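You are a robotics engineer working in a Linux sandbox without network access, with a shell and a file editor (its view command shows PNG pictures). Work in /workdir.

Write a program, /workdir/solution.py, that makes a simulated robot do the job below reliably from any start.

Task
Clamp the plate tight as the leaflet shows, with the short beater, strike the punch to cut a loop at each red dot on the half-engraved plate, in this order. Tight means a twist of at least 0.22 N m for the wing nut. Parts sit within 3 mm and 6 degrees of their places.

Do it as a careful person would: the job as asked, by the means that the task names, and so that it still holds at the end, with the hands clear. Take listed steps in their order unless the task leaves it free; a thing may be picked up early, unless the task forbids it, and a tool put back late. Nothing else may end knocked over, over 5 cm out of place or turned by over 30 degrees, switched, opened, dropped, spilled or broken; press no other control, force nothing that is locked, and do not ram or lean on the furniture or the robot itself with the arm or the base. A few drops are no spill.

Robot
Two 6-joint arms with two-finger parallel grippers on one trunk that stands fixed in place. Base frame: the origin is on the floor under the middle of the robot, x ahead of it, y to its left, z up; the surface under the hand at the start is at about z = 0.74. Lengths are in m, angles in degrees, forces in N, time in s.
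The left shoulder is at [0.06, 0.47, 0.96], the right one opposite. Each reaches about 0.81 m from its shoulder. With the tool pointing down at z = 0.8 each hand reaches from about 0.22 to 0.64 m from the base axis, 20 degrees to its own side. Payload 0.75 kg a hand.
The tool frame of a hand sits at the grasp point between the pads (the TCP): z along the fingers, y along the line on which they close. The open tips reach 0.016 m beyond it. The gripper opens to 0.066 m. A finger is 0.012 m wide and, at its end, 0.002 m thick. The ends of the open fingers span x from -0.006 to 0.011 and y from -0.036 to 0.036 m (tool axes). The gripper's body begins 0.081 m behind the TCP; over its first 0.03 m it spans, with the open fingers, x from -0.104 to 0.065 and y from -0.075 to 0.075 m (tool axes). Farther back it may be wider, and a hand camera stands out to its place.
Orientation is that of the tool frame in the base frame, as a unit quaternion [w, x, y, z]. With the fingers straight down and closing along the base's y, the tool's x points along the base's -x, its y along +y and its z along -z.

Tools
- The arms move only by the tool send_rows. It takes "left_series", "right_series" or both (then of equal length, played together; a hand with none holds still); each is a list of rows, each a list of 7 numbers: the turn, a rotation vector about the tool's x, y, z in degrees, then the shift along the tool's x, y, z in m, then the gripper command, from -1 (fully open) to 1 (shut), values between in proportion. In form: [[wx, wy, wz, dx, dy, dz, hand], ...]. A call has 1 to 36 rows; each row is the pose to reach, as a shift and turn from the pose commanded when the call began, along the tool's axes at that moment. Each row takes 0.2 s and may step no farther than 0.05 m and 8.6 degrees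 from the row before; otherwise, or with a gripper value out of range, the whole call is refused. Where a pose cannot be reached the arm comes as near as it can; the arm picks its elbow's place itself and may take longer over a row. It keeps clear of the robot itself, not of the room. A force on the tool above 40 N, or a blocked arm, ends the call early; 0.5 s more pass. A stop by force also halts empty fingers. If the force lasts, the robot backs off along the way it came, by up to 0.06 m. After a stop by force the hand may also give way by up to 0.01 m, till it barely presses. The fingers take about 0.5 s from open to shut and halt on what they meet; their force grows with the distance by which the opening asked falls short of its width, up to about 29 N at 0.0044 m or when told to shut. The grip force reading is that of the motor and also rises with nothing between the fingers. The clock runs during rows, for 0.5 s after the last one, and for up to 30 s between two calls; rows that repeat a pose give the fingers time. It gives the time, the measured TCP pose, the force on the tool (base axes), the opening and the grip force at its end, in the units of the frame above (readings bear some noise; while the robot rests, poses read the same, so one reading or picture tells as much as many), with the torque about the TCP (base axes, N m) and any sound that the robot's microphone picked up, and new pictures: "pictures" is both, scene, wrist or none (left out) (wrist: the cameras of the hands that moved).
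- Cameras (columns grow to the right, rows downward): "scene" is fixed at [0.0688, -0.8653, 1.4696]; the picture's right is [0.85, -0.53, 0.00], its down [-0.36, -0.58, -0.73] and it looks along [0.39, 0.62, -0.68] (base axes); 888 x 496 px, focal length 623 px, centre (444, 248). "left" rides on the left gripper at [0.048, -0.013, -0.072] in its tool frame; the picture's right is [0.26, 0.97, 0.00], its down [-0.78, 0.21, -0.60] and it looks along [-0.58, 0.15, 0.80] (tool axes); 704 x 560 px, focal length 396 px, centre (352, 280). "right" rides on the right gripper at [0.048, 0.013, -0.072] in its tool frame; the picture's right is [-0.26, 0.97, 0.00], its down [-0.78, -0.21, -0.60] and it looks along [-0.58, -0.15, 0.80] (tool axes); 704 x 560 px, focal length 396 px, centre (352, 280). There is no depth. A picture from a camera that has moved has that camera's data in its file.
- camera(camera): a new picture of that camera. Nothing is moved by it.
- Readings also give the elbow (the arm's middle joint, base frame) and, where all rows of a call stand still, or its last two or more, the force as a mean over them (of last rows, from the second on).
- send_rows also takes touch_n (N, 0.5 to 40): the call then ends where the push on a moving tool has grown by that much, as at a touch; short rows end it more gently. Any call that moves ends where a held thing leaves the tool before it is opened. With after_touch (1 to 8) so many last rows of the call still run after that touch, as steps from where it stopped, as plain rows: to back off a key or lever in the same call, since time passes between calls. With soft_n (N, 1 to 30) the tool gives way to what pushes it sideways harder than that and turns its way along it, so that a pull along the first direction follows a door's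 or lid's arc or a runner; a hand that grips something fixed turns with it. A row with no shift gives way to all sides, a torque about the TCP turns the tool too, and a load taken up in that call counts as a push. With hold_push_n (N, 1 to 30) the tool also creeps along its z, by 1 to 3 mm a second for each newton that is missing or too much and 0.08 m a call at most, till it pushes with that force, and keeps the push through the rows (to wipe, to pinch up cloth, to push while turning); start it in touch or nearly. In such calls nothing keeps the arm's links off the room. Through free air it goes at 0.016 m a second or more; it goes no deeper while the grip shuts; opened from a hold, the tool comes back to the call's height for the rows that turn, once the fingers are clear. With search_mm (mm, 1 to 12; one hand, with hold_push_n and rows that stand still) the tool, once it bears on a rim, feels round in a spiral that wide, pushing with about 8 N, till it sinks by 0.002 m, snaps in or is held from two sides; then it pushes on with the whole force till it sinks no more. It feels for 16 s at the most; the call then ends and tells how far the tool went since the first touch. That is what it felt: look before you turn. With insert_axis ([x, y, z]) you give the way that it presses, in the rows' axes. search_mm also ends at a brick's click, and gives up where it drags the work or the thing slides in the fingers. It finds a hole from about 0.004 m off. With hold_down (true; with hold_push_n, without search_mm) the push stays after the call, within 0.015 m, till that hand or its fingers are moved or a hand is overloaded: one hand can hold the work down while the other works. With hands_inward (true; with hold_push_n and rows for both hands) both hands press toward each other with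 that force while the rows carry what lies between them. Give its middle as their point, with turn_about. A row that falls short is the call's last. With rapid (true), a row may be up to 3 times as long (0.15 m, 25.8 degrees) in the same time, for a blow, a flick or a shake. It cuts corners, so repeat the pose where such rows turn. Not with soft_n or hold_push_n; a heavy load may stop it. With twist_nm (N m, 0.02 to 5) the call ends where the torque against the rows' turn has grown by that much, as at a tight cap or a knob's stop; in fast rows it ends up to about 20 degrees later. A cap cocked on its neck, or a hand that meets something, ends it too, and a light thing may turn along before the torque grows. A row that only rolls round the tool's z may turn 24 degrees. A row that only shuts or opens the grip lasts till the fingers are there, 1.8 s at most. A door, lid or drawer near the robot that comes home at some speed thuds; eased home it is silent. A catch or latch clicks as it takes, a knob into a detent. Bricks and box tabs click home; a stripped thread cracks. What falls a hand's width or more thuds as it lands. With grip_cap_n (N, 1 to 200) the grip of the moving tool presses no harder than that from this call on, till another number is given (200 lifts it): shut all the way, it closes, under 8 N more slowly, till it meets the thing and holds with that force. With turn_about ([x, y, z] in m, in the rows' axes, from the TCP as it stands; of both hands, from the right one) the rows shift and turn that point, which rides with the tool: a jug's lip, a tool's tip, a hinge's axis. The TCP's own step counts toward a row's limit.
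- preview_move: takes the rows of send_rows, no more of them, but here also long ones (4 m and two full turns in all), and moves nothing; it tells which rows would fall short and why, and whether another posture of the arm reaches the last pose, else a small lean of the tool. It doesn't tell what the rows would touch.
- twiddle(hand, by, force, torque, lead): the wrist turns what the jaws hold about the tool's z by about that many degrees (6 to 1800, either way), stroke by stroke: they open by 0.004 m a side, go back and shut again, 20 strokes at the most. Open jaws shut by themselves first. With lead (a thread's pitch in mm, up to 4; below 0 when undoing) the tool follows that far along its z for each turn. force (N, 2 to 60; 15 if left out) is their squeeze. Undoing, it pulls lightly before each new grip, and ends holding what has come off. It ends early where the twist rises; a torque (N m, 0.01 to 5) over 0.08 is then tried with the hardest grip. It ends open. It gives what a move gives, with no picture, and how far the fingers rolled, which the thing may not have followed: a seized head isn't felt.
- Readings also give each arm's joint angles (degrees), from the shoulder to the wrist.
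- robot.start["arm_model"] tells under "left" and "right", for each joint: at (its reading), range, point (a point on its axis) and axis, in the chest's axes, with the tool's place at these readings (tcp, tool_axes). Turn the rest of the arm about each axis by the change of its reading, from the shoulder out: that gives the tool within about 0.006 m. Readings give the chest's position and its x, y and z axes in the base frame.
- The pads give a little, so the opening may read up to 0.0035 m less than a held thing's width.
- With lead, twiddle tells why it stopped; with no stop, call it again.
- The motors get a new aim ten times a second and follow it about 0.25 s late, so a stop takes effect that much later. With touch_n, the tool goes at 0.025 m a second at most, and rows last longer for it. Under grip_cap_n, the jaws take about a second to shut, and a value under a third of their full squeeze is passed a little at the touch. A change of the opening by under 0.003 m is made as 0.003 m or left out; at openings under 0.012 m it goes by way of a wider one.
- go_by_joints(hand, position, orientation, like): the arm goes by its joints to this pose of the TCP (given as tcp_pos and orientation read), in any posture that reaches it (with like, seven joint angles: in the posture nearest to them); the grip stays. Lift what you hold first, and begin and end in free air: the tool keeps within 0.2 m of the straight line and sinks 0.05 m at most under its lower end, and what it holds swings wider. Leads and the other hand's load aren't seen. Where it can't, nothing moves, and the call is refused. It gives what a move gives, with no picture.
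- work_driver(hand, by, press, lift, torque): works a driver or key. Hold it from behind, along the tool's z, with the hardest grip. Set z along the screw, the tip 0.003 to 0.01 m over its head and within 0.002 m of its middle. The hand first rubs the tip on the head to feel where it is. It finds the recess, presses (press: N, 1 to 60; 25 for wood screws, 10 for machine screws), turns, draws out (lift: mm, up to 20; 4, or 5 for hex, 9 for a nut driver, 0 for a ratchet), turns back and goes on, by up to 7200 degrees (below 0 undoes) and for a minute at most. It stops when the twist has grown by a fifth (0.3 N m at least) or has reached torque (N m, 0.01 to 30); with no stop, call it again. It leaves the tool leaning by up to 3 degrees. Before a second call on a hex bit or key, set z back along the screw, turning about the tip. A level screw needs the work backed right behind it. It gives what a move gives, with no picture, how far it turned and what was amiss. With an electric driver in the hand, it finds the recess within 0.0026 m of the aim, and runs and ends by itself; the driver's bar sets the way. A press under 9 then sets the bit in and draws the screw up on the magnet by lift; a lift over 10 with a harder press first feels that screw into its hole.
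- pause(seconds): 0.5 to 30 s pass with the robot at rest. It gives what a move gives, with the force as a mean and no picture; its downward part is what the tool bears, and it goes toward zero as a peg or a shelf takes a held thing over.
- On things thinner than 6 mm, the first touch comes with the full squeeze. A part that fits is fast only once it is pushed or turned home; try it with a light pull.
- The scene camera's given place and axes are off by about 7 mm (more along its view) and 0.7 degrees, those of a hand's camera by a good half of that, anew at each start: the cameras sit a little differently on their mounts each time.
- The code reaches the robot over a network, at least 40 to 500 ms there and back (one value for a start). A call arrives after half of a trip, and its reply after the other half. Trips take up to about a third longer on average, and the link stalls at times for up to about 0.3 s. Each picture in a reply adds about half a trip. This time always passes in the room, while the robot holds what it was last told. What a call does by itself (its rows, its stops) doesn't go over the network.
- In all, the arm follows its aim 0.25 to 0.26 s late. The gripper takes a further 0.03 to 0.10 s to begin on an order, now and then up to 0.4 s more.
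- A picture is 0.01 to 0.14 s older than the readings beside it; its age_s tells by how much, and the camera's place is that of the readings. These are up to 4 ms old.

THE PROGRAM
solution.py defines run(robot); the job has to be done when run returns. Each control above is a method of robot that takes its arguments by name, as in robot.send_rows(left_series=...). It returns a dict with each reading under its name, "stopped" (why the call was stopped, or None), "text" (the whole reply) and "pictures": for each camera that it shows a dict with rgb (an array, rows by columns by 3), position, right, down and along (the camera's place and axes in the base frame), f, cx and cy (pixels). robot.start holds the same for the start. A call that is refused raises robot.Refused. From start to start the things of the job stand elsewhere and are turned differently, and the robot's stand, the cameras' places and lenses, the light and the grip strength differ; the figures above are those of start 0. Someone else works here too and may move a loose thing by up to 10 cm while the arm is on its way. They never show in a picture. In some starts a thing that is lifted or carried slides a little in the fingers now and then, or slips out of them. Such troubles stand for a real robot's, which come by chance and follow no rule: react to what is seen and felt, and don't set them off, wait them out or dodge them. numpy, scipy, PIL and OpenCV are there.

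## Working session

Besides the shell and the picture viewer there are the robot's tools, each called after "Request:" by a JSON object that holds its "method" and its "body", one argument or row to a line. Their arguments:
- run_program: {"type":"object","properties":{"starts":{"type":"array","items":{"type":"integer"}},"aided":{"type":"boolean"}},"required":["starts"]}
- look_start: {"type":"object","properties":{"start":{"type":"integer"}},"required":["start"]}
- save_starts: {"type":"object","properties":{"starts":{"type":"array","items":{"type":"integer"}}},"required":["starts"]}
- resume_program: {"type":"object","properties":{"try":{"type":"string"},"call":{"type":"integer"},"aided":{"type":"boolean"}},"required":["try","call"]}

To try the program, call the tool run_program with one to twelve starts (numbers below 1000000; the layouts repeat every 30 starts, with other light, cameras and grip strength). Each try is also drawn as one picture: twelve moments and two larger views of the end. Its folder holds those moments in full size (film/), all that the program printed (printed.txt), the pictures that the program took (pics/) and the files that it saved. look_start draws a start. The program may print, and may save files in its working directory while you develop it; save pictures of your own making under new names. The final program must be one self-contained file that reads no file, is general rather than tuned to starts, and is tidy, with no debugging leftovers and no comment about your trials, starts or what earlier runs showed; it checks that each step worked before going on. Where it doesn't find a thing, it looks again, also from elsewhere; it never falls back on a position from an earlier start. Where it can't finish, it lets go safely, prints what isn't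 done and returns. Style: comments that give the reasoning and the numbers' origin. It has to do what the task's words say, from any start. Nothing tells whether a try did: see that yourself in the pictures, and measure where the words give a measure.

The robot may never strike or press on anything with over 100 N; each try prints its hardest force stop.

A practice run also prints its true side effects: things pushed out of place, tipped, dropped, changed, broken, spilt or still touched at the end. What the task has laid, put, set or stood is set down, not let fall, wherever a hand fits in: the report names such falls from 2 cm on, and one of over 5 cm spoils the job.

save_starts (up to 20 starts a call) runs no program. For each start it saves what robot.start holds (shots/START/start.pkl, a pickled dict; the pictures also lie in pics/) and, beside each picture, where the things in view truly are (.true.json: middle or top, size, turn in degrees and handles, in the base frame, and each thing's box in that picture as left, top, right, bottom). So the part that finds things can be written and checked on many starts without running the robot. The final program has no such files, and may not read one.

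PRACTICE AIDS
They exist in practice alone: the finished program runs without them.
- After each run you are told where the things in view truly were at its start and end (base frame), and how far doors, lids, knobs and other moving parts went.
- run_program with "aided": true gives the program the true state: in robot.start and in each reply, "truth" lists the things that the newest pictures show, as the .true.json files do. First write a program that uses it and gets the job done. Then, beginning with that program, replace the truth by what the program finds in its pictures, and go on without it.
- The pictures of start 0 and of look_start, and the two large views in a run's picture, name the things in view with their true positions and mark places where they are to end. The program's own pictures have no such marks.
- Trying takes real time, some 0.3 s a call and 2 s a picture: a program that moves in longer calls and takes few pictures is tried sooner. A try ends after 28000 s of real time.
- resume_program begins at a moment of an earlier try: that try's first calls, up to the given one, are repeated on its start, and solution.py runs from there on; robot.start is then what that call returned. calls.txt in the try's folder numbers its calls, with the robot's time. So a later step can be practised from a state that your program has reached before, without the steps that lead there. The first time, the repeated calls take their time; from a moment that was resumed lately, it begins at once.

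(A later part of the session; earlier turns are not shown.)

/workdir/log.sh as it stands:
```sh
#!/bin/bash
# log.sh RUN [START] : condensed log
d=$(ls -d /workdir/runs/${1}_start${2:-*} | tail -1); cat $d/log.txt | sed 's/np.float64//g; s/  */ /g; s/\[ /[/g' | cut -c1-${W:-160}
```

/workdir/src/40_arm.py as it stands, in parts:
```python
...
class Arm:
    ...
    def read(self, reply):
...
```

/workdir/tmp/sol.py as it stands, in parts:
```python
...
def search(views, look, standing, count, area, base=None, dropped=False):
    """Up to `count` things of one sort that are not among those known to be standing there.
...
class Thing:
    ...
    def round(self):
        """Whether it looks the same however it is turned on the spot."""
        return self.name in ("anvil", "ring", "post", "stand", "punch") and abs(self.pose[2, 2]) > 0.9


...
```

```bash
cd /workdir; cat src/20_shapes.py src/90_run.py src/dev_r.py src/dev_util.py
```

```text
# ----------------------------------------------------------------------------------------------
# Shapes. Each thing is a few convex solids; they give its outline in a picture, what it hides
# and what a hand must keep clear of. Sizes are in mm, measured with the hand cameras.
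# ----------------------------------------------------------------------------------------------

class Solid:
    def __init__(self, corners, contrast=None):
        """`contrast`: how it differs from its surroundings in (lightness, redness, yellowness)."""
        hull = ConvexHull(np.asarray(corners, float) * MM)
        self.corners = hull.points[np.sort(hull.vertices)]
        self.planes = hull.equations[np.unique(hull.equations.round(5), axis=0, return_index=True)[1]]
        self.contrast = contrast

    def depth(self, points):
        """Distance outside the solid (too small near its edges, which is the safe side)."""
        return (points @ self.planes[:, :3].T + self.planes[:, 3]).max(-1)

    def roof(self, T, x, y):
        """Height of the solid's top over these places when it stands at T; zero beside it."""
        n = self.planes[:, :3] @ T[:3, :3].T
        n[abs(n[:, 2]) < 1e-6, 2] = 1e-6
        z = (n @ pos(T) - self.planes[:, 3] - x[..., None] * n[:, 0] - y[..., None] * n[:, 1]) / n[:, 2]
        top = z[..., n[:, 2] > 0].min(-1)
        return np.where(top >= z[..., n[:, 2] < 0].max(-1), top, 0)

    def hides(self, eye, points, margin):
        """Whether the solid, grown by a margin, lies between the eye and each point."""
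        start = self.planes[:, :3] @ eye + self.planes[:, 3] - margin
        slope = (points - eye) @ self.planes[:, :3].T
        t = -start / np.where(abs(slope) < 1e-9, 1e-9, slope)
        enters = np.where(slope < -1e-9, t, 0).max(1)
        leaves = np.where(slope >= -1e-9, t, 1).min(1)
        return enters < np.minimum(leaves, 1)


def circle(radius, z, at=(0, 0), n=48):
    a = np.arange(n) * 2 * np.pi / n
    return np.c_[at[0] + radius * np.cos(a), at[1] + radius * np.sin(a), np.full(n, z)]


def lathe(profile, at=(0, 0), n=48):
    """Corners of a round solid from (radius, height) pairs."""
    return np.concatenate([circle(r, z, at, n) for r, z in profile])


def box(x, y, z):
    return np.array([(a, b, c) for a in x for b in y for c in z], float)


class Rim:
    """A circular edge that is not on the outline: round a hole, or where two faces meet.

    `half` says where it shows, on the side "near" to the eye, "far" from it or "all" round;
    `facing` is the way (up 1, down -1) from which it can be seen at all.
    """

    def __init__(self, radius, z, half, contrast=None, at=(0, 0), facing=1):
        self.radius, self.half, self.contrast, self.facing = radius * MM, half, contrast, facing
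        self.centre = np.array([at[0], at[1], z]) * MM


class Shape:
    def __init__(self, solids, rims=(), outlined=None, hollow=None, blur=1.2):
        """`outlined`: the solids whose outline is looked for; `hollow`: radius and floor of a hole;
        `blur`: pixels by which an edge may lie off the outline."""
        self.solids, self.rims, self.hollow, self.blur = list(solids), list(rims), hollow, blur
        self.outlined = self.solids if outlined is None else list(outlined)
        self.corners = np.concatenate([s.corners for s in self.solids])
        self.middle = (self.corners.min(0) + self.corners.max(0)) / 2
        self.radius = np.linalg.norm(self.corners - self.middle, axis=1).max()

    def plain(self, blur):
        """The shape for views in which its colour is lost in shade or glare: any edge will do."""
        return Shape([Solid(solid.corners / MM) for solid in self.solids], blur=blur)


def cover(solid, step):
    """Points on a solid's surface, about `step` apart, its corners among them."""
    found = []
    for a, b, c in solid.corners[ConvexHull(solid.corners).simplices]:
        n = int(max(np.linalg.norm([a - b, b - c, c - a], axis=1)) / step * 1.5) + 1
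        u, v = np.nonzero(np.add.outer(np.arange(n + 1), np.arange(n + 1)) <= n)
        found.append(a + np.outer(u / n, b - a) + np.outer(v / n, c - a))
    found = np.concatenate(found)
    return np.r_[solid.corners, found[np.unique(np.floor(found / step), axis=0, return_index=True)[1]]]


# Contrasts of the materials against the grey table and the brown block.
GOLD, BLUE, BROWN, PALE = (0.25, 0, 0.8), (0, -0.6, -0.6), (0, 1.5, 0), (1, 0, 0)
STEEL_ON_WOOD, TEAL = (0.15, -1.2, 0), (0, -1, 0)

# The block's frame is at the middle of its top, with x towards the stud farthest from the robot.
BLOCK_HEIGHT, BLOCK_RADIUS = 30, 151.4
STUD_CIRCLE, STUD_HEIGHT, SOCKET_CIRCLE, SOCKET_HEIGHT, SCREW_CIRCLE = 108, 68.4, 135, 9.5, 125
STATIONS = (0, 120, -120)


def polar(radius, degrees):
    return radius * np.array([np.cos(np.radians(degrees)), np.sin(np.radians(degrees))])


def block_shape(stud_contrast):
    slab = Solid(lathe([(BLOCK_RADIUS, -BLOCK_HEIGHT), (BLOCK_RADIUS, -1)], n=72))
    seen = [Solid(lathe([(53.4, 0), (53.4, 4.7)], n=72), PALE)]
    dark = tuple(-np.array(PALE))
    rims = [Rim(BLOCK_RADIUS, -1, "far", BROWN), Rim(25.5, 5.3, "near", dark), Rim(25.5, 0, "far", dark)]
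    for a in STATIONS:
        seen.append(Solid(lathe([(12.6, 0), (12.6, SOCKET_HEIGHT)], polar(SOCKET_CIRCLE, a)), (0.4, 0, 0.6)))
        seen.append(Solid(lathe([(3.85, 0), (3.85, STUD_HEIGHT - 1), (2.9, STUD_HEIGHT)],
                                polar(STUD_CIRCLE, a), 24), stud_contrast))
        rims.append(Rim(5.5, 0.5, "all", (0.5, -1, 0), polar(SCREW_CIRCLE, a + 60)))
    return Shape([slab] + seen, rims, outlined=seen)


BLOCK = block_shape(STEEL_ON_WOOD)
BLOCK_CLOSE = block_shape(None)                 # seen from low down, a stud has anything behind it


def turned_shape(radius, height, chamfer):
    """A steel cylinder. Its colour is the table's, but the top's chamfer always shows."""
    profile = [(radius - chamfer, 0), (radius, chamfer), (radius, height - chamfer), (radius - chamfer, height)]
    return Shape([Solid(lathe(profile))],
                 [Rim(radius, height - chamfer, "near", PALE), Rim(radius, chamfer, "near", PALE, facing=-1)],
                 blur=1.9)


def beater_section(x, half_width, height, radius, inset=0):
    """Corners of a cut across the beater: a box with round edges."""
    return np.concatenate([circle(radius - inset, x, (y, z), 12)[:, [2, 0, 1]]
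                           for y in (radius - half_width, half_width - radius) for z in (radius, height - radius)])


# Every part's frame is at the middle of its foot, with z up as it sits in the finished job.
ANVIL = turned_shape(25, 18, 1)
POST = turned_shape(9, 40, 1)
RING = Shape([Solid(lathe([(70.4, 0), (72, 1.6), (72, 16.4), (70.4, 18)], n=72), BROWN)],
             [Rim(54.5, 16.4, "near", (0, -1.5, 0)), Rim(54.5, 1.6, "far", (0, -1.5, 0))], hollow=(54.5, 0))
DOT_CIRCLE, DOT_ANGLES, PLATE_FLOOR = 52, (154, 180, 206), 9
DOTS = np.array([[*polar(DOT_CIRCLE, a), PLATE_FLOOR] for a in DOT_ANGLES]) * MM
PLATE = Shape([Solid(lathe([(74, 0), (80, 8), (85.5, 26), (84, 28)], n=72))],
              [Rim(85.1, 26.4, "all", (0.7, 0, 0.6)), Rim(82.6, 26.4, "all", (-0.7, 0, -0.3))]
              + [Rim(3, PLATE_FLOOR, "all", (0, 1, -0.5), polar(DOT_CIRCLE, a)) for a in DOT_ANGLES],
              outlined=[], hollow=(77, PLATE_FLOOR))
STRAP = Shape([Solid(box((-34, 34), (-9, 9), (0, 12)), BLUE)],
              [Rim(4.5, 12, "all", (-1, 0, 0)), Rim(4.5, 0, "all", (-1, 0, 0), facing=-1)])
WING = ((6.8, 2.5), (16.2, 6.4), (20.8, 14), (20.2, 21.7), (19.2, 24.2), (15.9, 25.5), (12, 24.6), (6.9, 11))
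NUT = Shape([Solid(lathe([(9.7, 0), (7.8, 10.8)], n=32), GOLD)]
            + [Solid([(s * x, y, z) for x, z in WING for y in (-2.3, 2.3)], GOLD) for s in (1, -1)])
BEATER = Shape([Solid(np.concatenate([beater_section(*s) for s in sections]), BROWN) for sections in (
    ((125, 27.3, 44.3, 10, 5.5), (123.3, 27.3, 44.3, 10, 1.7), (119, 27.3, 44.3, 10), (68, 26.5, 43.3, 10),
     (-64, 15.9, 31, 7.5)),
    ((-63, 15.9, 31, 7.5), (-122, 15.8, 28.5, 7.5), (-125, 15.8, 28.5, 7.5, 2)))], blur=2)
PUNCH = Shape([Solid(lathe([(1, 10), (3.7, 21), (4.7, 30), (5.45, 46), (6.7, 97)], n=24), TEAL),
               Solid(lathe([(6.7, 97), (8.1, 113), (8.2, 117), (6.2, 119.3), (3, 120)], n=24)),
               Solid(lathe([(0.3, 0), (1, 10)], n=24))], blur=1.6)
STAND = Shape([Solid(lathe([(30, 0), (32, 2), (32, 40), (30, 42)]), (0, 0.6, 0.8))])
PUNCH_IN_STAND = 6 * MM                         # the floor of the stand's hole
LEAFLET = Shape([Solid([(x, y, z) for y in (-210, 210) for x, z in ((0, 0), (0, 8), (110, 265), (193, 0))], PALE)])

# The hand in tool axes. A finger is a wedge that thickens from its tip; it is given for a shut
# hand and moves out by half the opening. The slim one is what the hand's own camera sees of it.
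TIP, PAD_X, MAX_OPENING = 16 * MM, 2.8 * MM, 0.066
FINGER = Solid(np.concatenate([box((2.8 - w, 2.8 + w), y, (z,)) for w, y, z in (
    (5, (0, 2), 16), (11, (0, 10), 0), (24, (3.5, 26), -30), (31, (5, 38), -46), (24, (7, 40), -66))]))
SLIM_FINGER = Solid(np.r_[box((-2.0, 7.7), (0, 2.1), (16,)), box((-28.5, 34.2), (7.0,), (-60,)),
                          box((-18, 23.6), (33.3,), (-60,))], (-1, 0, 0))
FINGER_EDGES = (((16.3, 18.9, -25), (7.9, 2.5, 15)), ((6.7, 0.07, 16), (-1, -0.05, 15.7)),
                ((-2.4, 0.05, 14.7), (-16.3, 3.8, -25)))
HAND_BODY = [Solid(box((-26, 22), (-88, 88), (-93, -64))),                        # rail
             Solid(np.r_[box((20, 66), (-25, 25), (-86, -72)), box((40, 62), (-22, 22), (-64,))]),  # camera
             Solid(np.r_[box((-126, -40), (-38, 38), (-130, -108)), box((-116, -96), (-38, 38), (-88,))]),
             Solid(box((-42, 32), (-36, 36), (-215, -92)))]                        # motor and wrist

# The robot's own deck and turrets (base frame), as near as it lets a hand come to them.
TRUNK = Shape([Solid(box((0, 175), (-700, 700), (700, 833)))]
              + [Solid(lathe([(112, 700), (112, 990)], at[:2] / MM, 24)) for at in SHOULDER.values()])


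def both_fingers(opening):
    return [flip @ shift(0, opening / 2, 0) for flip in (np.eye(4), np.diag([1, -1, 1, 1.0]))]


def arm_shapes(side, q, opening):
    """Forearm, hand and fingers as (shape, pose) pairs."""
    frames = links(side, q)
    return ([(Shape([Solid(lathe([(45, 0), (45, 330)], n=8))]), frames[2]), (Shape(HAND_BODY), frames[5])]
            + [(Shape([FINGER]), frames[5] @ T) for T in both_fingers(opening)])


# ----------------------------------------------------------------------------------------------
# The job
# ----------------------------------------------------------------------------------------------

def let_go(shop):
    """Puts back whatever the hands hold, and takes them out of the way."""
    for arm in sorted(2 * list(shop.arms.values()), key=lambda arm: arm is shop.waiting):
        try:
            if arm.hold and arm.hold.thing.name == "punch":
                return_punch(arm.hold, arm.hold.origin)
            elif arm.hold:
                put_back(arm.hold)
            shop.park(arm)
        except Failed as trouble:
            get_clear(shop, trouble)


def run(robot):
    shop, places = Shop(robot), leaflet_places()
    to_do = ["put the clamp together", "tighten the wing nuts", "cut the loops and put the tools back"]
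    try:
        shop.survey()
        fetch_early(shop, places)
        for place in places:
            fit_part(shop, place)
        to_do.pop(0)
        tighten_clamp(shop, [place for place in places if place.name == "nut"])
        to_do.pop(0)
        Chasing(shop).finish()
        to_do.pop(0)
    except Failed as trouble:
        dbg("GIVE UP", trouble)
        note("giving up:", trouble)
    let_go(shop)
    note("not done: " + "; ".join(to_do) if to_do else "done")

import traceback
_run,_fit,_tight,_fe,_let=run,fit_part,tighten_clamp,fetch_early,let_go
def fetch_early(shop,p): save_state(shop,'cal'); _fe(shop,p); save_state(shop,'fetched')
def fit_part(shop,p):
    _fit(shop,p); save_state(shop,'p%d'%(sum(t.placed for t in shop.things)-1))
def tighten_clamp(shop,n): _tight(shop,n); save_state(shop,'tight')
def let_go(shop):
    save_state(shop,'last')
    if not any(a.hold for a in shop.arms.values()) and all(t.placed for t in shop.named('nut')):
        L=shop.arms['left']; L.open_to(MAX_OPENING); dbg('end',*shop.peek(L,apply(shop.named('plate')[0].pose,DOTS)[1],.2))
    _let(shop)
def run(robot):
    try: _run(Counting(robot))
    except Exception: LOG(traceback.format_exc()); raise


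import pickle
np.set_printoptions(linewidth=200, suppress=True, precision=2)
def draw(view, things, scale=1, crop=None, size=None):
    """things: list of (shape, T). returns BGR image"""
    im = np.clip(view.image, 0, 255).astype(np.uint8)[:, :, ::-1].copy()
    o = np.zeros(2)
    if crop is not None:
        c = view.project(np.asarray(crop[0], float)[None])[0]; w = int(crop[1] * view.f / np.linalg.norm(crop[0] - pos(view.camera)))
        o = np.clip(np.round(c - w), -5000, 5000); M = np.float32([[1, 0, -o[0]], [0, 1, -o[1]]]); im = cv2.warpAffine(im, M, (2 * w, 2 * w))
        scale = (size or 400) / (2 * w)
    im = cv2.resize(im, None, fx=scale, fy=scale, interpolation=cv2.INTER_CUBIC if scale > 1 else cv2.INTER_AREA)
    for shape, T in things:
        P, n, c = outline(view, shape, T, 4.0)
        if not len(P): continue
        W = apply(T, P); hid = view.hidden(W)
        for uv, h in zip(view.project(W), hid):
            x = ((uv - o + .5) * scale - .5) * 16
            if abs(x).max() < 1e6: cv2.circle(im, (int(x[0]), int(x[1])), 14, (0, 0, 255) if h else (0, 255, 0), -1, cv2.LINE_AA, 4)
    return im
def mont(ims, cols, scale=1.0):
    ims = [cv2.resize(i, None, fx=scale, fy=scale, interpolation=cv2.INTER_AREA) for i in ims]
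    h = max(i.shape[0] for i in ims); w = max(i.shape[1] for i in ims); rows = (len(ims) + cols - 1) // cols
    M = np.zeros((rows * h, cols * w, 3), np.uint8)
    for k, i in enumerate(ims): M[k // cols * h:k // cols * h + i.shape[0], k % cols * w:k % cols * w + i.shape[1]] = i
    return M
class FakeArm:
    pass
def pack(v):
    return dict(side=v.arm.side, motors=v.motors, opening=v.opening, rgb=v.rgb, f=v.f, c=v.centre, offsets=v.arm.offsets.copy(), mount=v.arm.mount.copy())
def unpack(d, cal=None):
    a = FakeArm(); a.side, a.motors, a.opening = d['side'], d['motors'], d['opening']
    a.offsets, a.mount = (d['offsets'], d['mount']) if cal is None else cal[d['side']]
    return View(a, dict(rgb=d['rgb'], f=d['f'], cx=d['c'][0] + .5, cy=d['c'][1] + .5))
_vinit = View.__init__
def _init(self, arm, picture):
    _vinit(self, arm, picture); self.rgb = picture['rgb']
View.__init__ = _init
NAMES={'round anvil':('anvil',ANVIL),'leather ring':('ring',RING),'half-engraved plate':('plate',PLATE),'heel post':('post',POST),'clamp strap':('strap',STRAP),'wing nut':('nut',NUT),'short beater':('beater',BEATER),'teal punch':('punch',PUNCH),'punch stand':('stand',STAND),'leaflet':('leaflet',LEAFLET)}
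def truth_pose(t):
    n,sh=NAMES[t['name']]
    return n,sh,shift(t['centre'])@turn(2,t['yaw']+(90 if n in('plate','leaflet') else 0))@turn(0,t['tilt'] if n!='punch' else 0)@shift(-sh.middle)
DBG={'n':0,'calls':0}; SEEN=set()
class Counting:
    def __init__(s,r): s.r=r
    def __getattr__(s,n):
        a=getattr(s.r,n)
        if n in('send_rows','go_by_joints','camera','pause','twiddle','preview_move'):
            def f(**k):
                DBG['calls']+=1; r=a(**k); DBG['t']=r.get('time_s',0) if isinstance(r,dict) else 0
                for l in r.get('text','').split('\n'):
                    if 'sound' in l.lower() or 'hear' in l.lower(): LOG('SOUND '+l)
                    elif not l.startswith(('time_s','left','right','chest')) and l.strip() not in ('','done','Done.'):
                        key=''.join(c for c in l if c.isalpha())
                        if key not in SEEN or 'short' in l or 'reach' in l: LOG('TEXT '+l)
                        SEEN.add(key)
                return r
            return f
        return a
def dbg(tag,*a):
    out=[tag]; view=None; th=None; things=[]
    for x in a:
        if isinstance(x,View): view=x
        elif isinstance(x,Thing): th=x; out.append(x.name)
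        elif isinstance(x,tuple) and isinstance(x[-1],Fit): out.append('m%.2f/%d'%(x[1].match,x[1].count)); things.append((x[0],x[1].pose))
        elif isinstance(x,Fit):
            out.append('m%.2f/%d'%(x.match,x.count)); things.append((BLOCK if things or th is None else th.shape,x.pose))
            if len(things)==1 and th is not None and tag=='take': out.append(str(((pos(x.pose)-pos(th.pose))*1e3).round(1)))
        elif isinstance(x,float): out.append('%.4g'%x)
        else: out.append(str(x))
    if view is not None:
        DBG['n']+=1; out.append('#%d'%DBG['n']); cv2.imwrite('d%03d.jpg'%DBG['n'],draw(view,things),[1,88])
    LOG(' '.join(out))
def LOG(s):
    with open('log.txt','a') as f: f.write('[%d %.0fs] %s\n'%(DBG['calls'],DBG.get('t',0),s))
def save_state(shop,name):
    rs=[(a,a.robot) for a in shop.arms.values()]
    for a,r in rs: a.robot=None
    import io
    pickle.dump((shop_state(shop),dict(DBG)),open('state_%s.pkl'%name,'wb'))
    for a,r in rs: a.robot=r
    LOG('STATE %s at call %d'%(name,DBG['calls']))
def shop_state(shop):
    arms={s:{k:v for k,v in a.__dict__.items() if k not in('view','reply','robot','hold')} for s,a in shop.arms.items()}
    for s,a in shop.arms.items(): arms[s]['held']=a.hold and (shop.things.index(a.hold.thing),a.hold.grip)
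    c=shop.calibration
    return dict(arms=arms,views={s:pack(a.view) for s,a in shop.arms.items()},cal={k:v for k,v in c.__dict__.items() if k!='arms'},things=[(t.name,t.pose,t.placed) for t in shop.things])
SHAPES={n:s for n,s in NAMES.values()}
def load_state(robot,path):
    st,d=pickle.load(open(path,'rb')); DBG.update(d); shop=Shop.__new__(Shop); shop.arms={}
    for s,v in st['arms'].items():
        a=Arm.__new__(Arm); a.adrift=False; a.__dict__.update(v); a.robot=robot; a.hold=None; a.view=unpack(st['views'][s]); a.view.arm=a; shop.arms[s]=a
    shop.calibration=Calibration(shop.arms); shop.calibration.__dict__.update(st['cal']); shop.rng=np.random.default_rng(0); shop.things=[]; shop.in_the_way=[]; shop.waiting=None
    for n,T,p in st['things']:
        t=Thing(n,SHAPES[n],T); t.placed=p; shop.things.append(t)
    for a in shop.arms.values():
        if getattr(a,'held',None): t=shop.things[a.held[0]]; a.hold=Hold(shop,a,t,KINDS[t.name],a.held[1])
    return shop
def dev_places(shop):
    places=leaflet_places()
    for p in places:
        for t in shop.things:
            if t.name==p.name and t.placed and np.linalg.norm(pos(shop.block@p.pose)-pos(t.pose))<.02: p.thing=t
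    return places
def tru(shop,a,name,near=None):
    out=[]
    for t in a.reply.get('truth',[]):
        if NAMES.get(t['name'],[0])[0]==name and (near is None or np.linalg.norm(t['centre']-near)<.04):
            out.append('%s y%s t%s'%((apply(inv(shop.block),np.array([t['centre']]))[0]*1e3).round(1),t['yaw'],t['tilt']))
    return ' '.join(out)
```

```bash
cd /workdir; ls runs/058_start105 | head -30; ls runs/058_start105 | wc -l; grep -n "winding\|STATE\|TROUBLE" runs/058_start105/log.txt | cut -c1-150; cat tmp/m.py; cat tmp/rv.py
```

```text
calls.txt
d001.jpg
d002.jpg
d003.jpg
d004.jpg
d005.jpg
d006.jpg
d007.jpg
d008.jpg
d009.jpg
d010.jpg
d011.jpg
d012.jpg
d013.jpg
d014.jpg
d015.jpg
d016.jpg
d017.jpg
d018.jpg
d019.jpg
d020.jpg
d021.jpg
d022.jpg
d023.jpg
d024.jpg
d025.jpg
d026.jpg
d027.jpg
d028.jpg
d029.jpg
221
9:[47 110s] STATE cal at call 47
35:[94 238s] STATE fetched at call 94
57:[130 324s] STATE p0 at call 130
76:[161 389s] STATE p1 at call 161
198:[350 733s] STATE p2 at call 350
236:[410 864s] STATE p3 at call 410
266:[449 976s] STATE p4 at call 449
288:[483 1040s] STATE p5 at call 483
314:[525 1117s] STATE p6 at call 525
317:[528 1139s] TROUBLE the strap is not where it was
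353:[590 1266s] STATE p7 at call 590
375:[618 1320s] STATE p8 at call 618
398:[656 1391s] STATE p9 at call 656
423:[701 1484s] STATE p10 at call 701
444:[735 1547s] STATE p11 at call 735
445:[735 1547s] winding left 90 0.8 46
446:[735 1547s] winding left 180 0 0
447:[735 1547s] winding right 180 0 0
778:[1575 3048s] STATE tight at call 1575
790:[1594 3094s] TROUBLE the fingers do not get round the punch
802:[1621 3150s] TROUBLE the fingers do not get round the punch
814:[1645 3201s] TROUBLE the fingers do not get round the punch
882:[1751 3440s] STATE last at call 1751
import sys,cv2,glob,numpy as np
# m.py run cols scale names...
r=glob.glob('/workdir/runs/%03d_*'%int(sys.argv[1].split(':')[0])+(sys.argv[1].split(':')[1] if ':' in sys.argv[1] else ''))[0]; cols=int(sys.argv[2]); sc=float(sys.argv[3])
ims=[cv2.imread(r+'/d%03d.jpg'%int(n) if n.isdigit() else r+'/'+n) for n in sys.argv[4:]]
ims=[cv2.resize(i,None,fx=sc,fy=sc,interpolation=cv2.INTER_AREA) for i in ims]
h=max(i.shape[0] for i in ims); w=max(i.shape[1] for i in ims); M=np.zeros(((len(ims)+cols-1)//cols*h,cols*w,3),np.uint8)
for k,i in enumerate(ims): M[k//cols*h:k//cols*h+i.shape[0],k%cols*w:k%cols*w+i.shape[1]]=i
cv2.imwrite('/workdir/tmp/a.png',M)
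from sol import *
import glob,json,sys,os
def run_dir(r): 
    r=str(r); return glob.glob('/workdir/runs/%03d_start'%int(r.split(':')[0])+(r.split(':')[1] if ':' in r else '*'))[0]
def state(r,name): return load_state(None,run_dir(r)+'/state_%s.pkl'%name)
def pics(r): return sorted(f[:-5] for f in glob.glob(run_dir(r)+'/pics/*.json') if 'scene' not in f and 'true' not in f)
def pic_view(shop,f,opening=.066):
    j=json.load(open(f+'.json')); side=f.split('_')[-1]; a=shop.arms[side]
    C=shift(j['position']); C[:3,:3]=Rotation.from_matrix(np.array([j[k] for k in('right','down','along')]).T).as_matrix()
    a.motors=ik(side,C@inv(a.nominal_mount)); a.opening=opening; j['rgb']=cv2.imread(f+'.png')[:,:,::-1]
    return View(a,j)
```

```bash
cd /workdir; for s in 105 99 117 102 90 95 96; do echo "== $s"; grep -n "winding" runs/058_start$s/log.txt | cut -c1-60 | head -3; done; W=200 ./log.sh 058 105 | sed -n 445,780p | grep "glance\|stroke" | awk '{print}' | grep -n "" | sed -n 1,400p | cut -c1-175 | awk 'NR>=75 && NR<=140'
```

```text
== 105
445:[735 1547s] winding left 90 0.8 46
446:[735 1547s] winding left 180 0 0
447:[735 1547s] winding right 180 0 0
== 99
310:[521 927s] winding right 90 1 42
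311:[521 927s] winding left 180 0 0
312:[521 927s] winding right 180 0 0
== 117
407:[674 1197s] winding left 90 1 34
408:[674 1197s] winding left 180 0 0
409:[674 1197s] winding right 180 0 0
== 102
299:[457 1016s] winding right 180 0 10
300:[457 1016s] winding right 180 0 0
301:[457 1016s] winding right 180 0 0
== 90
306:[537 1039s] winding right 90 1 24
307:[537 1039s] winding left 180 0 0
308:[537 1039s] winding right 180 0 0
== 95
306:[473 1022s] winding right 180 0 12
307:[473 1022s] winding right 180 0 0
308:[473 1022s] winding right 180 0 0
== 96
299:[457 895s] winding right 90 1 46
300:[457 895s] winding left 180 0 2
301:[457 895s] winding right 180 0 0
75:[1210 2375s] stroke 915 False [-0.01 0.05 -0.03 -0.06 0.01 -0.03]
76:[1212 2382s] glance nut m0.82/151 [0.87 0.16 0.8 ] lag 2 [106.7 4.1 68.8] y-79.0 t0 [105.7 5. 45.8] y168.0 t0 #142
77:[1226 2406s] stroke 1005 False [-0.01 -0. -0.03 0.01 0.04 0.06]
78:[1228 2413s] glance nut m0.91/87 [-0.59 -0.27 1. ] lag 9 [106.7 4.1 68.8] y-163.0 t0 [106.7 5.1 45.8] y159.0 t0 #143
79:[1230 2420s] glance nut m0.93/154 [0.06 -0.44 0.94] lag -1 [106.7 4.1 68.8] y-163.0 t0 [106.7 5.1 45.8] y159.0 t0 #144
80:[1237 2431s] stroke 1005 False [0.01]
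81:[1239 2438s] glance nut m0.84/85 [-0.5 0.56 1.24] lag 3 [106.7 4.1 68.8] y-170.0 t0 [106.7 5.1 45.8] y159.0 t0 #145
82:[1253 2463s] stroke 1095 False [0.04 0.04 -0.08 -0.01 -0.03 0.05]
83:[1255 2469s] glance nut m0.79/152 [0.66 0.11 1.04] lag -2 [106.7 4.1 68.8] y98.0 t0 [106.7 5.1 45.8] y159.0 t0 #146
84:[1270 2495s] stroke 1185 False [0.01 -0.04 -0.01 -0.01 0.05 0.01]
85:[1272 2503s] glance nut m0.81/83 [-0.7 -0.24 1.02] lag 1 [106.7 4.1 67.8] y9.0 t0 [107.7 5.1 45.8] y148.0 t0 #147
86:[1285 2526s] stroke 1275 False [-0.25 0.01 -0.06 -0.16 -0.02 -0.04]
87:[1287 2532s] glance nut m0.81/146 [0.66 0.21 0.85] lag -1 [106.7 4.1 67.8] y-82.0 t0 [107.7 5.1 45.8] y148.0 t0 #148
88:[1300 2555s] stroke 1365 False [0.01 -0.02 -0.02 0.03 -0.04 0.04]
89:[1302 2562s] glance nut m0.68/84 [-0.59 -0. 1.24] lag -1 [106.7 4.1 67.8] y-174.0 t0 [106.7 5.1 45.8] y145.0 t0 #149
90:[1313 2583s] stroke 1455 False [0. -0. -0.05 -0.07 -0.05 -0.03]
91:[1315 2590s] glance nut m0.85/148 [0.69 0. 0.98] lag -3 [106.7 4.1 66.8] y97.0 t0 [106.7 5.1 45.8] y145.0 t0 #150
92:[1327 2611s] stroke 1545 False [0.03 -0.02 -0.01 -0.03 0. -0.04]
93:[1329 2618s] glance nut m0.79/82 [-0.64 -0.14 0.94] lag 1 [106.7 4.1 66.8] y9.0 t0 [106.7 5.1 45.8] y145.0 t0 #151
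94:[1343 2642s] stroke 1635 False [-0.04 -0.03 -0.08 0.05 -0.01 -0. ]
95:[1345 2649s] glance nut m0.83/149 [0.5 -0.1 0.96] lag -1 [106.7 4.1 66.8] y-82.0 t0 [106.7 5.1 45.8] y145.0 t0 #152
96:[1357 2670s] stroke 1725 False [0.04 -0.01 -0.05 0.04 0. -0.02]
97:[1359 2678s] glance nut m0.80/83 [-0.86 0.21 1.16] lag 1 [106.7 4.1 65.8] y-172.0 t0 [106.7 5.1 45.8] y145.0 t0 #153
98:[1371 2699s] stroke 1815 False [0.02 -0.01 -0.03 -0.02 -0. 0.01]
99:[1373 2706s] glance nut m0.80/146 [0.93 -0.11 0.55] lag -1 [106.7 4.1 65.8] y98.0 t0 [106.7 5.1 45.8] y145.0 t0 #154
100:[1388 2731s] stroke 1905 False [-0.03 -0.02 -0.07 0.02 0. -0.02]
101:[1390 2739s] glance nut m0.78/82 [-0.76 -0.04 1.16] lag 1 [106.7 4.1 65.8] y8.0 t0 [106.7 5.1 45.8] y145.0 t0 #155
102:[1403 2761s] stroke 1995 False [0.02 0.01 -0.05 -0.01 -0.02 0.03]
103:[1406 2769s] glance nut m0.92/91 [1.11 0.04 0.68] lag 4 [106.7 4.1 65.8] y-78.0 t0 [106.7 5.1 45.8] y145.0 t0 #156
104:[1408 2773s] glance nut m0.81/149 [-0.28 0.24 0.92] lag -1 [106.7 4.1 65.8] y-78.0 t0 [106.7 5.1 45.8] y145.0 t0 #157
105:[1423 2799s] stroke 2086 False [0.05 -0.14 0.01 0.03 0. 0.03]
106:[1425 2806s] glance nut m0.82/56 [0.26 -0.04 0.91] lag 1 [106.7 4.1 64.8] y-172.0 t0 [106.7 5.1 45.8] y145.0 t0 #158
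107:[1443 2836s] stroke 2174 True [-0.02 0.04 -0.04 0.01 0.01 0.04 0.09 0.04 0.11 0.15] [5.8 4.7 4.3 4. 4. 4. 4. 4.3 4.7 5.4 5.8]
108:[1445 2842s] glance nut m0.85/122 [-0.06 0.25 0.67] lag 5 [106.7 4.1 64.8] y104.0 t0 [107.7 4.1 45.8] y145.0 t0 #159
109:[1460 2865s] stroke 2211 True [0.21 0.14 0.2 0.23 0.03 0.04 -0.05] [40.7 40.7 40.7 40.7 40.7 40. 39.6 38.5]
110:[1462 2868s] glance nut m0.74/121 [0.37 -0.68 0.87] lag 20 [106.7 4.1 64.8] y82.0 t0 [106.7 4.1 45.8] y145.0 t0 #160
111:[1471 2883s] stroke 2208 False [0.17 0.31 0.41] [40. 38.9 38.9 39.2]
112:[1474 2888s] glance nut m0.91/92 [-0.13 0.35 0.48] lag 7 [106.7 4.1 64.8] y72.0 t0 [106.7 4.1 45.8] y145.0 t0 #161
113:[1476 2893s] glance nut m0.89/83 [-0.02 -0.74 0.52] lag -0 [-55.8 97.1 65.8] y-40.0 t0 [-55.8 97.1 45.8] y120.0 t0 #162
114:[1478 2897s] glance nut m0.90/96 [-0.05 0.51 0.22] lag -0 [-55.8 97.1 65.8] y-40.0 t0 [-55.8 97.1 45.8] y120.0 t0 #163
115:[1494 2920s] stroke 2146 False [-0.01 0.01 -0. 0.03 0.06 0.07 -0.01 0.03 -0.01 0.02]
116:[1496 2924s] glance nut m0.91/99 [-0.14 0.23 0.11] lag -0 [-55.8 97.1 64.8] y140.0 t0 [-55.8 97.1 45.8] y120.0 t0 #164
117:[1511 2944s] stroke 2216 False [0.01 0.04 -0.01 0.1 0.15 0.2 0.22 0.29 0.33 0.23 0.3 0.44] [40. 40. 40. 40. 40. 40. 40. 40. 40.3 40.3 40.3 40.3 40.3]
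118:[1514 2950s] glance nut m0.83/89 [0.02 -0.74 1. ] lag 14 [-55.8 97.1 64.8] y84.0 t0 [-55.8 97.1 45.8] y120.0 t0 #165
119:[1517 2962s] glance nut m0.96/79 [1.07 -0.2 0.51] lag 1 [-54.7 -90.9 64.8] y-133.0 t0 [-55.7 -90.9 45.8] y-121.0 t0 #166
120:[1519 2966s] glance nut m0.66/83 [-0.96 0.11 -0.02] lag 0 [-54.7 -90.9 64.8] y-133.0 t0 [-55.7 -90.9 45.8] y-121.0 t0 #167
121:[1529 2981s] stroke 2140 True [0.04 0.02 0.01]
122:[1532 2985s] glance nut m0.89/88 [0.7 -0.21 0.8 ] lag -19 [-54.7 -90.9 64.8] y111.0 t0 [-55.7 -90.9 45.8] y-121.0 t0 #168
123:[1554 3015s] stroke 2236 False [0.06 0.05 0.1 0.01 0.07 0.09 0.11 0.17 0.15 0.22 0.22 0.29 0.19 0.23] [38.9 38.9 38.9 38.9 38.9 38.9 38.9 38.9 38.9 38.9 38.9 38.9 38.9 39.
124:[1556 3019s] glance nut m0.70/89 [-0.72 0.24 -0.1 ] lag 3 [-54.7 -90.9 64.8] y36.0 t0 [-55.7 -90.9 45.8] y-123.0 t0 #169
125:[1572 3042s] stroke 2281 True [0.28 0.25 0.18 0.25 0.23 0.12 -0.01 0.03] [40. 40. 40.7 40.7 40.7 40.7 40.3 39.2 37.1]
126:[1575 3048s] glance nut m0.82/60 [1.09 -0.14 0.62] lag 41 [-54.7 -90.9 64.8] y30.0 t0 [-55.7 -90.9 45.8] y-124.0 t0 #170
```

```bash
cd /workdir; cat > tmp/straps.py <<'EOF'
import sys,re,glob
for a in sys.argv[1:]:
    r,s=a.split(':'); L=open(glob.glob('/workdir/runs/%s_start%s'%(r,s))[0]+'/log.txt').read().split('\n')
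    last={}; print('==',a,[l.split('] ')[1] for l in L if 'winding' in l][:1])
    grip=''; st=''
    for l in L:
        if '] grip ' in l: grip=l.split('] grip ')[1][:9]
        if '] stroke ' in l: st=l.split('] stroke ')[1][:5]
        m=re.search(r'glance.*\] y(\S+) t\S+ \[\s*(\S+)\s+(\S+)\s+(\S+)\s*\] y(\S+) t(\S+)',l)
        if m:
            k=(round(float(m[2])/60),round(float(m[3])/60))
            if k not in last: print(' ',k,'first',m[5])
            elif last[k]!=m[5]: print('  ',k,l.split(']')[0],grip,st,last[k],'->',m[5])
            last[k]=m[5]
EOF
python3 tmp/straps.py 058:105 058:99 058:117 058:90 058:96 058:102 058:95 058:101
```

```text
== 058:105 ['winding left 90 0.8 46']
  (-1, -2) first -121.0
  (-1, 2) first 120.0
  (2, 0) first -180.0
   (2, 0) [1154 2265s tips 46 w 645 F -180.0 -> 176.0
   (2, 0) [1184 2324s tips 49 w 826 F 176.0 -> 168.0
   (2, 0) [1228 2413s tips 48 w 1005  168.0 -> 159.0
   (2, 0) [1272 2503s tips 44 w 1185  159.0 -> 148.0
   (2, 0) [1302 2562s tips 45 w 1365  148.0 -> 145.0
   (-1, -2) [1556 3019s tips -11  2236  -121.0 -> -123.0
   (-1, -2) [1575 3048s tips 95 w 2281  -123.0 -> -124.0
== 058:99 ['winding right 90 1 42']
  (-1, -2) first -120.0
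  (-1, 2) first 121.0
  (2, 0) first 0.0
   (2, 0) [1243 1997s WING 44 w 2148  0.0 -> 8.0
   (2, 0) [1262 2017s WING 44 w 2148  8.0 -> 10.0
   (2, 0) [1289 2055s tips 50 w 2148  10.0 -> 9.0
   (2, 0) [1309 2084s tips -0 w 2251  9.0 -> 10.0
== 058:117 ['winding left 90 1 34']
  (-1, -2) first -120.0
  (-1, 2) first -59.0
  (2, 0) first -180.0
   (2, 0) [1363 2207s WING 46 w 2229  -180.0 -> 179.0
   (2, 0) [1385 2236s tips 50 w 2301  179.0 -> 177.0
   (2, 0) [1399 2257s tips 17 w 2308  177.0 -> 176.0
   (2, 0) [1421 2289s tips 15 w 2333  176.0 -> 172.0
   (-1, 2) [1458 2336s tips 105  2166  -59.0 -> -60.0
   (-1, 2) [1468 2350s tips 91 w 2189  -60.0 -> -61.0
   (-1, -2) [1471 2360s tips 91 w 2189  -120.0 -> -121.0
  (-1, -1) first -123.0
== 058:90 ['winding right 90 1 24']
  (-1, -2) first 60.0
  (-1, 2) first -60.0
  (2, 0) first 0.0
   (2, 0) [1236 2054s tips 50 w 2246  0.0 -> -3.0
   (2, 0) [1252 2078s tips -19  2255  -3.0 -> -4.0
   (2, 0) [1268 2098s WING 46 w 2275  -4.0 -> -5.0
   (2, 0) [1281 2116s WING 21 w 2283  -5.0 -> -6.0
   (2, 0) [1292 2132s WING 18 w 2279  -6.0 -> -7.0
== 058:96 ['winding right 90 1 46']
  (-1, -2) first 59.0
  (-1, 2) first 120.0
  (2, 0) first 0.0
   (2, 0) [1180 2056s WING 39 w 2210  0.0 -> 1.0
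   (-1, -2) [1218 2123s tips 105  2202  59.0 -> 60.0
   (-1, -2) [1249 2162s tips 105  2241  60.0 -> 57.0
== 058:102 ['winding right 180 0 10']
  (-1, -2) first -120.0
  (-1, 2) first 120.0
  (2, 0) first 180.0
   (2, 0) [957 1861s tips 38 w 2203  180.0 -> -180.0
   (-1, -2) [1028 1976s tips 105  2288  -120.0 -> -124.0
== 058:95 ['winding right 180 0 12']
  (-1, -2) first -120.0
  (-1, 1) first 120.0
  (2, 0) first 180.0
   (2, 0) [950 1754s tips 59 w 2221  180.0 -> -179.0
   (-1, 1) [952 1758s tips 59 w 2221  120.0 -> 121.0
== 058:101 ['winding right 90 1 42']
  (-1, -1) first -120.0
  (-1, 2) first 119.0
  (2, 0) first 0.0
```

```bash
cd /workdir; W=230 ./log.sh 058 117 | awk -F'[][ ]' '$2>=1325 && $2<=1425' | grep -v "line_up\|descend"; echo; W=230 ./log.sh 058 99 | awk -F'[][ ]' '$2>=1200 && $2<=1312' | grep -v "line_up\|descend"
```

```text
[1326 2152s] grip tips 45 w 40.8 G 26 Mz -0.10 miss [-0.1 -0. -1.8] dq [-0.08 0.28 -0.2 0.19 -0.02 -0.21]
[1334 2164s] stroke 2139 False [-0.01 0.01 0.02 0.06 0. 0.04 0.04]
[1335 2169s] hover WING 45 w 57.6 G 0 Mz 0.08 miss [-0.2 -3.1 14.4] dq [-0.17 -0.23 0.42 -0.01 -0.23 -0.43]
[1336 2170s] glance nut m0.81/52 [0.33 0. 1.34] lag 0 [109.8 4.5 65. ] y-175.0 t0 [109.8 4.5 46. ] y-180.0 t0 #146
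[1344 2179s] grip WING 46 w 3.8 G 33 Mz 0.05 miss [-0.4 0.3 -3.9] dq [-0.06 0.27 -0.28 0.56 0.06 -0.19]
[1361 2202s] stroke 2229 False [-0.03 0.03 0. -0. 0.01 0.01 0.03 -0.02 0.07 0.01 0.07 0.03 0.13 0.11 0.06 0.17] [3.8 3.8 3.8 3.8 3.8 3.8 3.8 3.8 3.8 3.8 3.8 3.8 3.8 4. 4. 4. 4. ]
[1362 2207s] hover tips 50 w 58.0 G 0 Mz 0.05 miss [1.3 -4.4 22.2] dq [-0.2 -1.07 0.84 0.3 -0.62 -0.29]
[1363 2207s] glance nut m0.91/89 [-0.38 0.03 0.85] lag 1 [109.8 4.5 65. ] y95.0 t0 [109.8 3.5 46. ] y179.0 t0 #147
[1369 2215s] grip tips 50 w 40.8 G 26 Mz -0.13 miss [0.7 0. 0.4] dq [-0.03 0.36 -0.12 0.48 0.12 -0.17]
[1383 2234s] stroke 2301 True [0.08 0.08 0.01 0.11 0.18 0.23 0.14 0.19 0.17 0.18 0.08 -0.13] [40.8 40.8 40.8 40.8 40.8 40.8 40.8 40.8 40.8 40.8 40.4 39.8 38.2]
[1384 2235s] hover tips -12 w 58.0 G 0 Mz -0.06 miss [0.5 -2.2 8.7] dq [-0.15 0.26 0.58 -0.08 -0.83 0.4 ]
[1385 2236s] glance nut m0.85/95 [0.12 0.22 0.52] lag 28 [109.8 4.5 65. ] y51.0 t0 [109.8 3.5 46. ] y177.0 t0 #148
[1390 2245s] grip tips 17 w 40.0 G 20 Mz 0.02 miss [-0.4 -0.1 -1.7] dq [0.03 0.24 -0.25 -0.12 0.7 0.01]
[1397 2255s] stroke 2308 True [0.09 0.16 0.11 0.12 0.14 0.14] [40. 40. 39.8 39.2 39.4 39. 38.2]
[1398 2256s] hover tips -19 w 58.2 G 0 Mz -0.05 miss [2.9 -2.5 14.8] dq [0.01 0.13 -0.25 -0.18 -0.15 0.48]
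[1399 2257s] glance nut m0.84/99 [0.06 -0.13 0.54] lag 33 [109.8 4.5 65. ] y49.0 t0 [109.8 3.5 46. ] y176.0 t0 #149
[1400 2260s] hover tips 14 w 58.2 G 0 Mz 0.08 miss [2.2 -3.8 14.5] dq [-0.16 0.32 -0.61 0.23 0.18 -0.15]
[1401 2261s] glance nut m0.89/92 [0.01 0. 0.86] lag 0 [109.8 4.5 65. ] y49.0 t0 [109.8 3.5 46. ] y176.0 t0 #150
[1407 2268s] grip tips 15 w 37.6 G 10 Mz 0.15 miss [-3.8 0.8 -5.6] dq [-0.29 0.61 -0.04 0.29 0.55 -0.98]
[1419 2284s] stroke 2333 False [0.21 0.25 0.25 0.3 0.26 0.28 0.21 0.24 0.23 0.32] [37.6 36.2 36.4 36.8 37.2 36.8 37.2 37.2 37.2 37.2 37.6]
[1420 2288s] hover WING 31 w 57.6 G 0 Mz 0.08 miss [1.9 -2.5 14.7] dq [-0.05 -0.02 0.04 0.23 -0.23 -0.26]
[1421 2289s] glance nut m0.80/51 [-0.32 -0.12 0.66] lag 1 [109.8 4.5 64. ] y-10.0 t0 [110.8 4.5 46. ] y172.0 t0 #151
[1425 2294s] grip WING 32 w 3.8 G 33 Mz 0.08 miss [1.2 0.2 -1.1] dq [0.02 0.29 -0.08 0.56 0.18 -0.51]

[1204 1940s] stroke 2058 False [-0.03 -0. 0.01 0.01 0.01 0.02]
[1205 1945s] hover WING 45 w 57.6 G 0 Mz -0.04 miss [-0.8 -0.4 7.2] dq [0.05 -0.09 1.27 0.01 -0.41 0.1 ]
[1206 1946s] glance nut m0.83/52 [0.03 0.75 1.33] lag -1 [112.8 -3.4 64.7] y-92.0 t0 [112.8 -2.4 45.7] y0.0 t0 #122
[1213 1954s] grip WING 44 w 4.0 G 28 Mz 0.13 miss [0.4 -0.5 -1. ] dq [-0.04 0.06 0.13 0.09 0.1 -0.3 ]
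[1223 1969s] stroke 2148 False [-0.11 -0.06 -0.08 -0.01 -0.03 -0.04 -0.04 -0.33 -0.09]
[1224 1975s] hover tips 50 w 58.0 G 0 Mz 0.15 miss [1.3 0.3 13.7] dq [-0. -0.24 0.45 -0.09 0.12 -0.08]
[1225 1976s] glance nut m0.83/106 [-0.11 -0.75 1.54] lag -1 [112.8 -3.4 64.7] y177.0 t0 [112.8 -2.4 45.7] y0.0 t0 #123
[1241 1994s] MISS tips 50 w 58.0 G 0 Mz 0.05 miss [-2.3 -12.5 -8.8] dq [-0.29 0.23 0.63 0.9 -0.47 -0.41]
[1242 1996s] hover tips 50 w 58.0 G 0 Mz 0.11 miss [-0.2 0.4 12.6] dq [-0. -0.71 1.67 0.35 -0.33 -0.36]
[1243 1997s] glance nut m0.79/106 [-0.09 0.01 1.5 ] lag -0 [112.8 -3.4 64.7] y177.0 t0 [113.8 -2.5 45.7] y8.0 t0 #124
[1260 2015s] MISS tips 50 w 57.6 G 0 Mz 0.08 miss [-0.8 -3.2 -4. ] dq [-0.1 -0.01 -0.41 0.62 -0.26 -0.57]
[1261 2016s] hover tips 50 w 58.0 G 0 Mz 0.09 miss [0.3 1.7 9.6] dq [0.1 1.59 -2.54 -0.39 1.54 1.33]
[1262 2017s] glance nut m0.83/107 [0.08 0.11 1.6 ] lag 0 [112.8 -3.4 64.7] y177.0 t0 [113.8 -2.5 45.7] y10.0 t0 #125
[1268 2025s] grip tips 50 w 39.8 G 27 Mz -0.01 miss [0. 0.1 -3.9] dq [-0.12 0.7 0.4 0.83 -0.32 -0.28]
[1283 2046s] TROUBLE stopped in row 1 (right hand): the held thing left the tool; the commanded pose is now the measured one
[1286 2049s] anchor [-0.03 0.01 0.12 0.28 0.12 -0.03]
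[1289 2055s] glance nut m0.95/83 [-0.39 -0.93 1.22] lag 23 [112.8 -3.4 64.7] y117.0 t0 [112.8 -2.4 45.7] y9.0 t0 #126
[1290 2058s] hover tips -1 w 58.0 G 0 Mz 0.00 miss [-0.6 -0.2 11.7] dq [-0.03 -0.24 0.7 0.4 0.05 -0.48]
[1291 2059s] glance nut m0.93/110 [-0.21 0.07 1.15] lag 1 [112.8 -3.4 64.7] y117.0 t0 [112.8 -2.4 45.7] y9.0 t0 #127
[1297 2066s] grip tips -0 w 39.6 G 27 Mz 0.22 miss [0.2 0.7 -0.9] dq [0.08 -0.23 -0.11 -0.22 -0.39 0.39]
[1306 2077s] stroke 2251 True [0.22 0.24 0.15 0.31 0.13 -0.05 -0.12] [39.6 39.8 40.8 40.8 40.8 40.8 40. 38.4]
[1309 2084s] glance nut m0.98/83 [-0.01 -0.45 1.41] lag 37 [112.8 -3.4 64.7] y113.0 t0 [112.8 -3.4 45.7] y10.0 t0 #128
[1312 2094s] glance nut m0.97/78 [0.31 -0.61 0.71] lag 1 [-48.4 91.9 65.7] y-49.0 t0 [-48.4 90.9 45.7] y121.0 t0 #129
```

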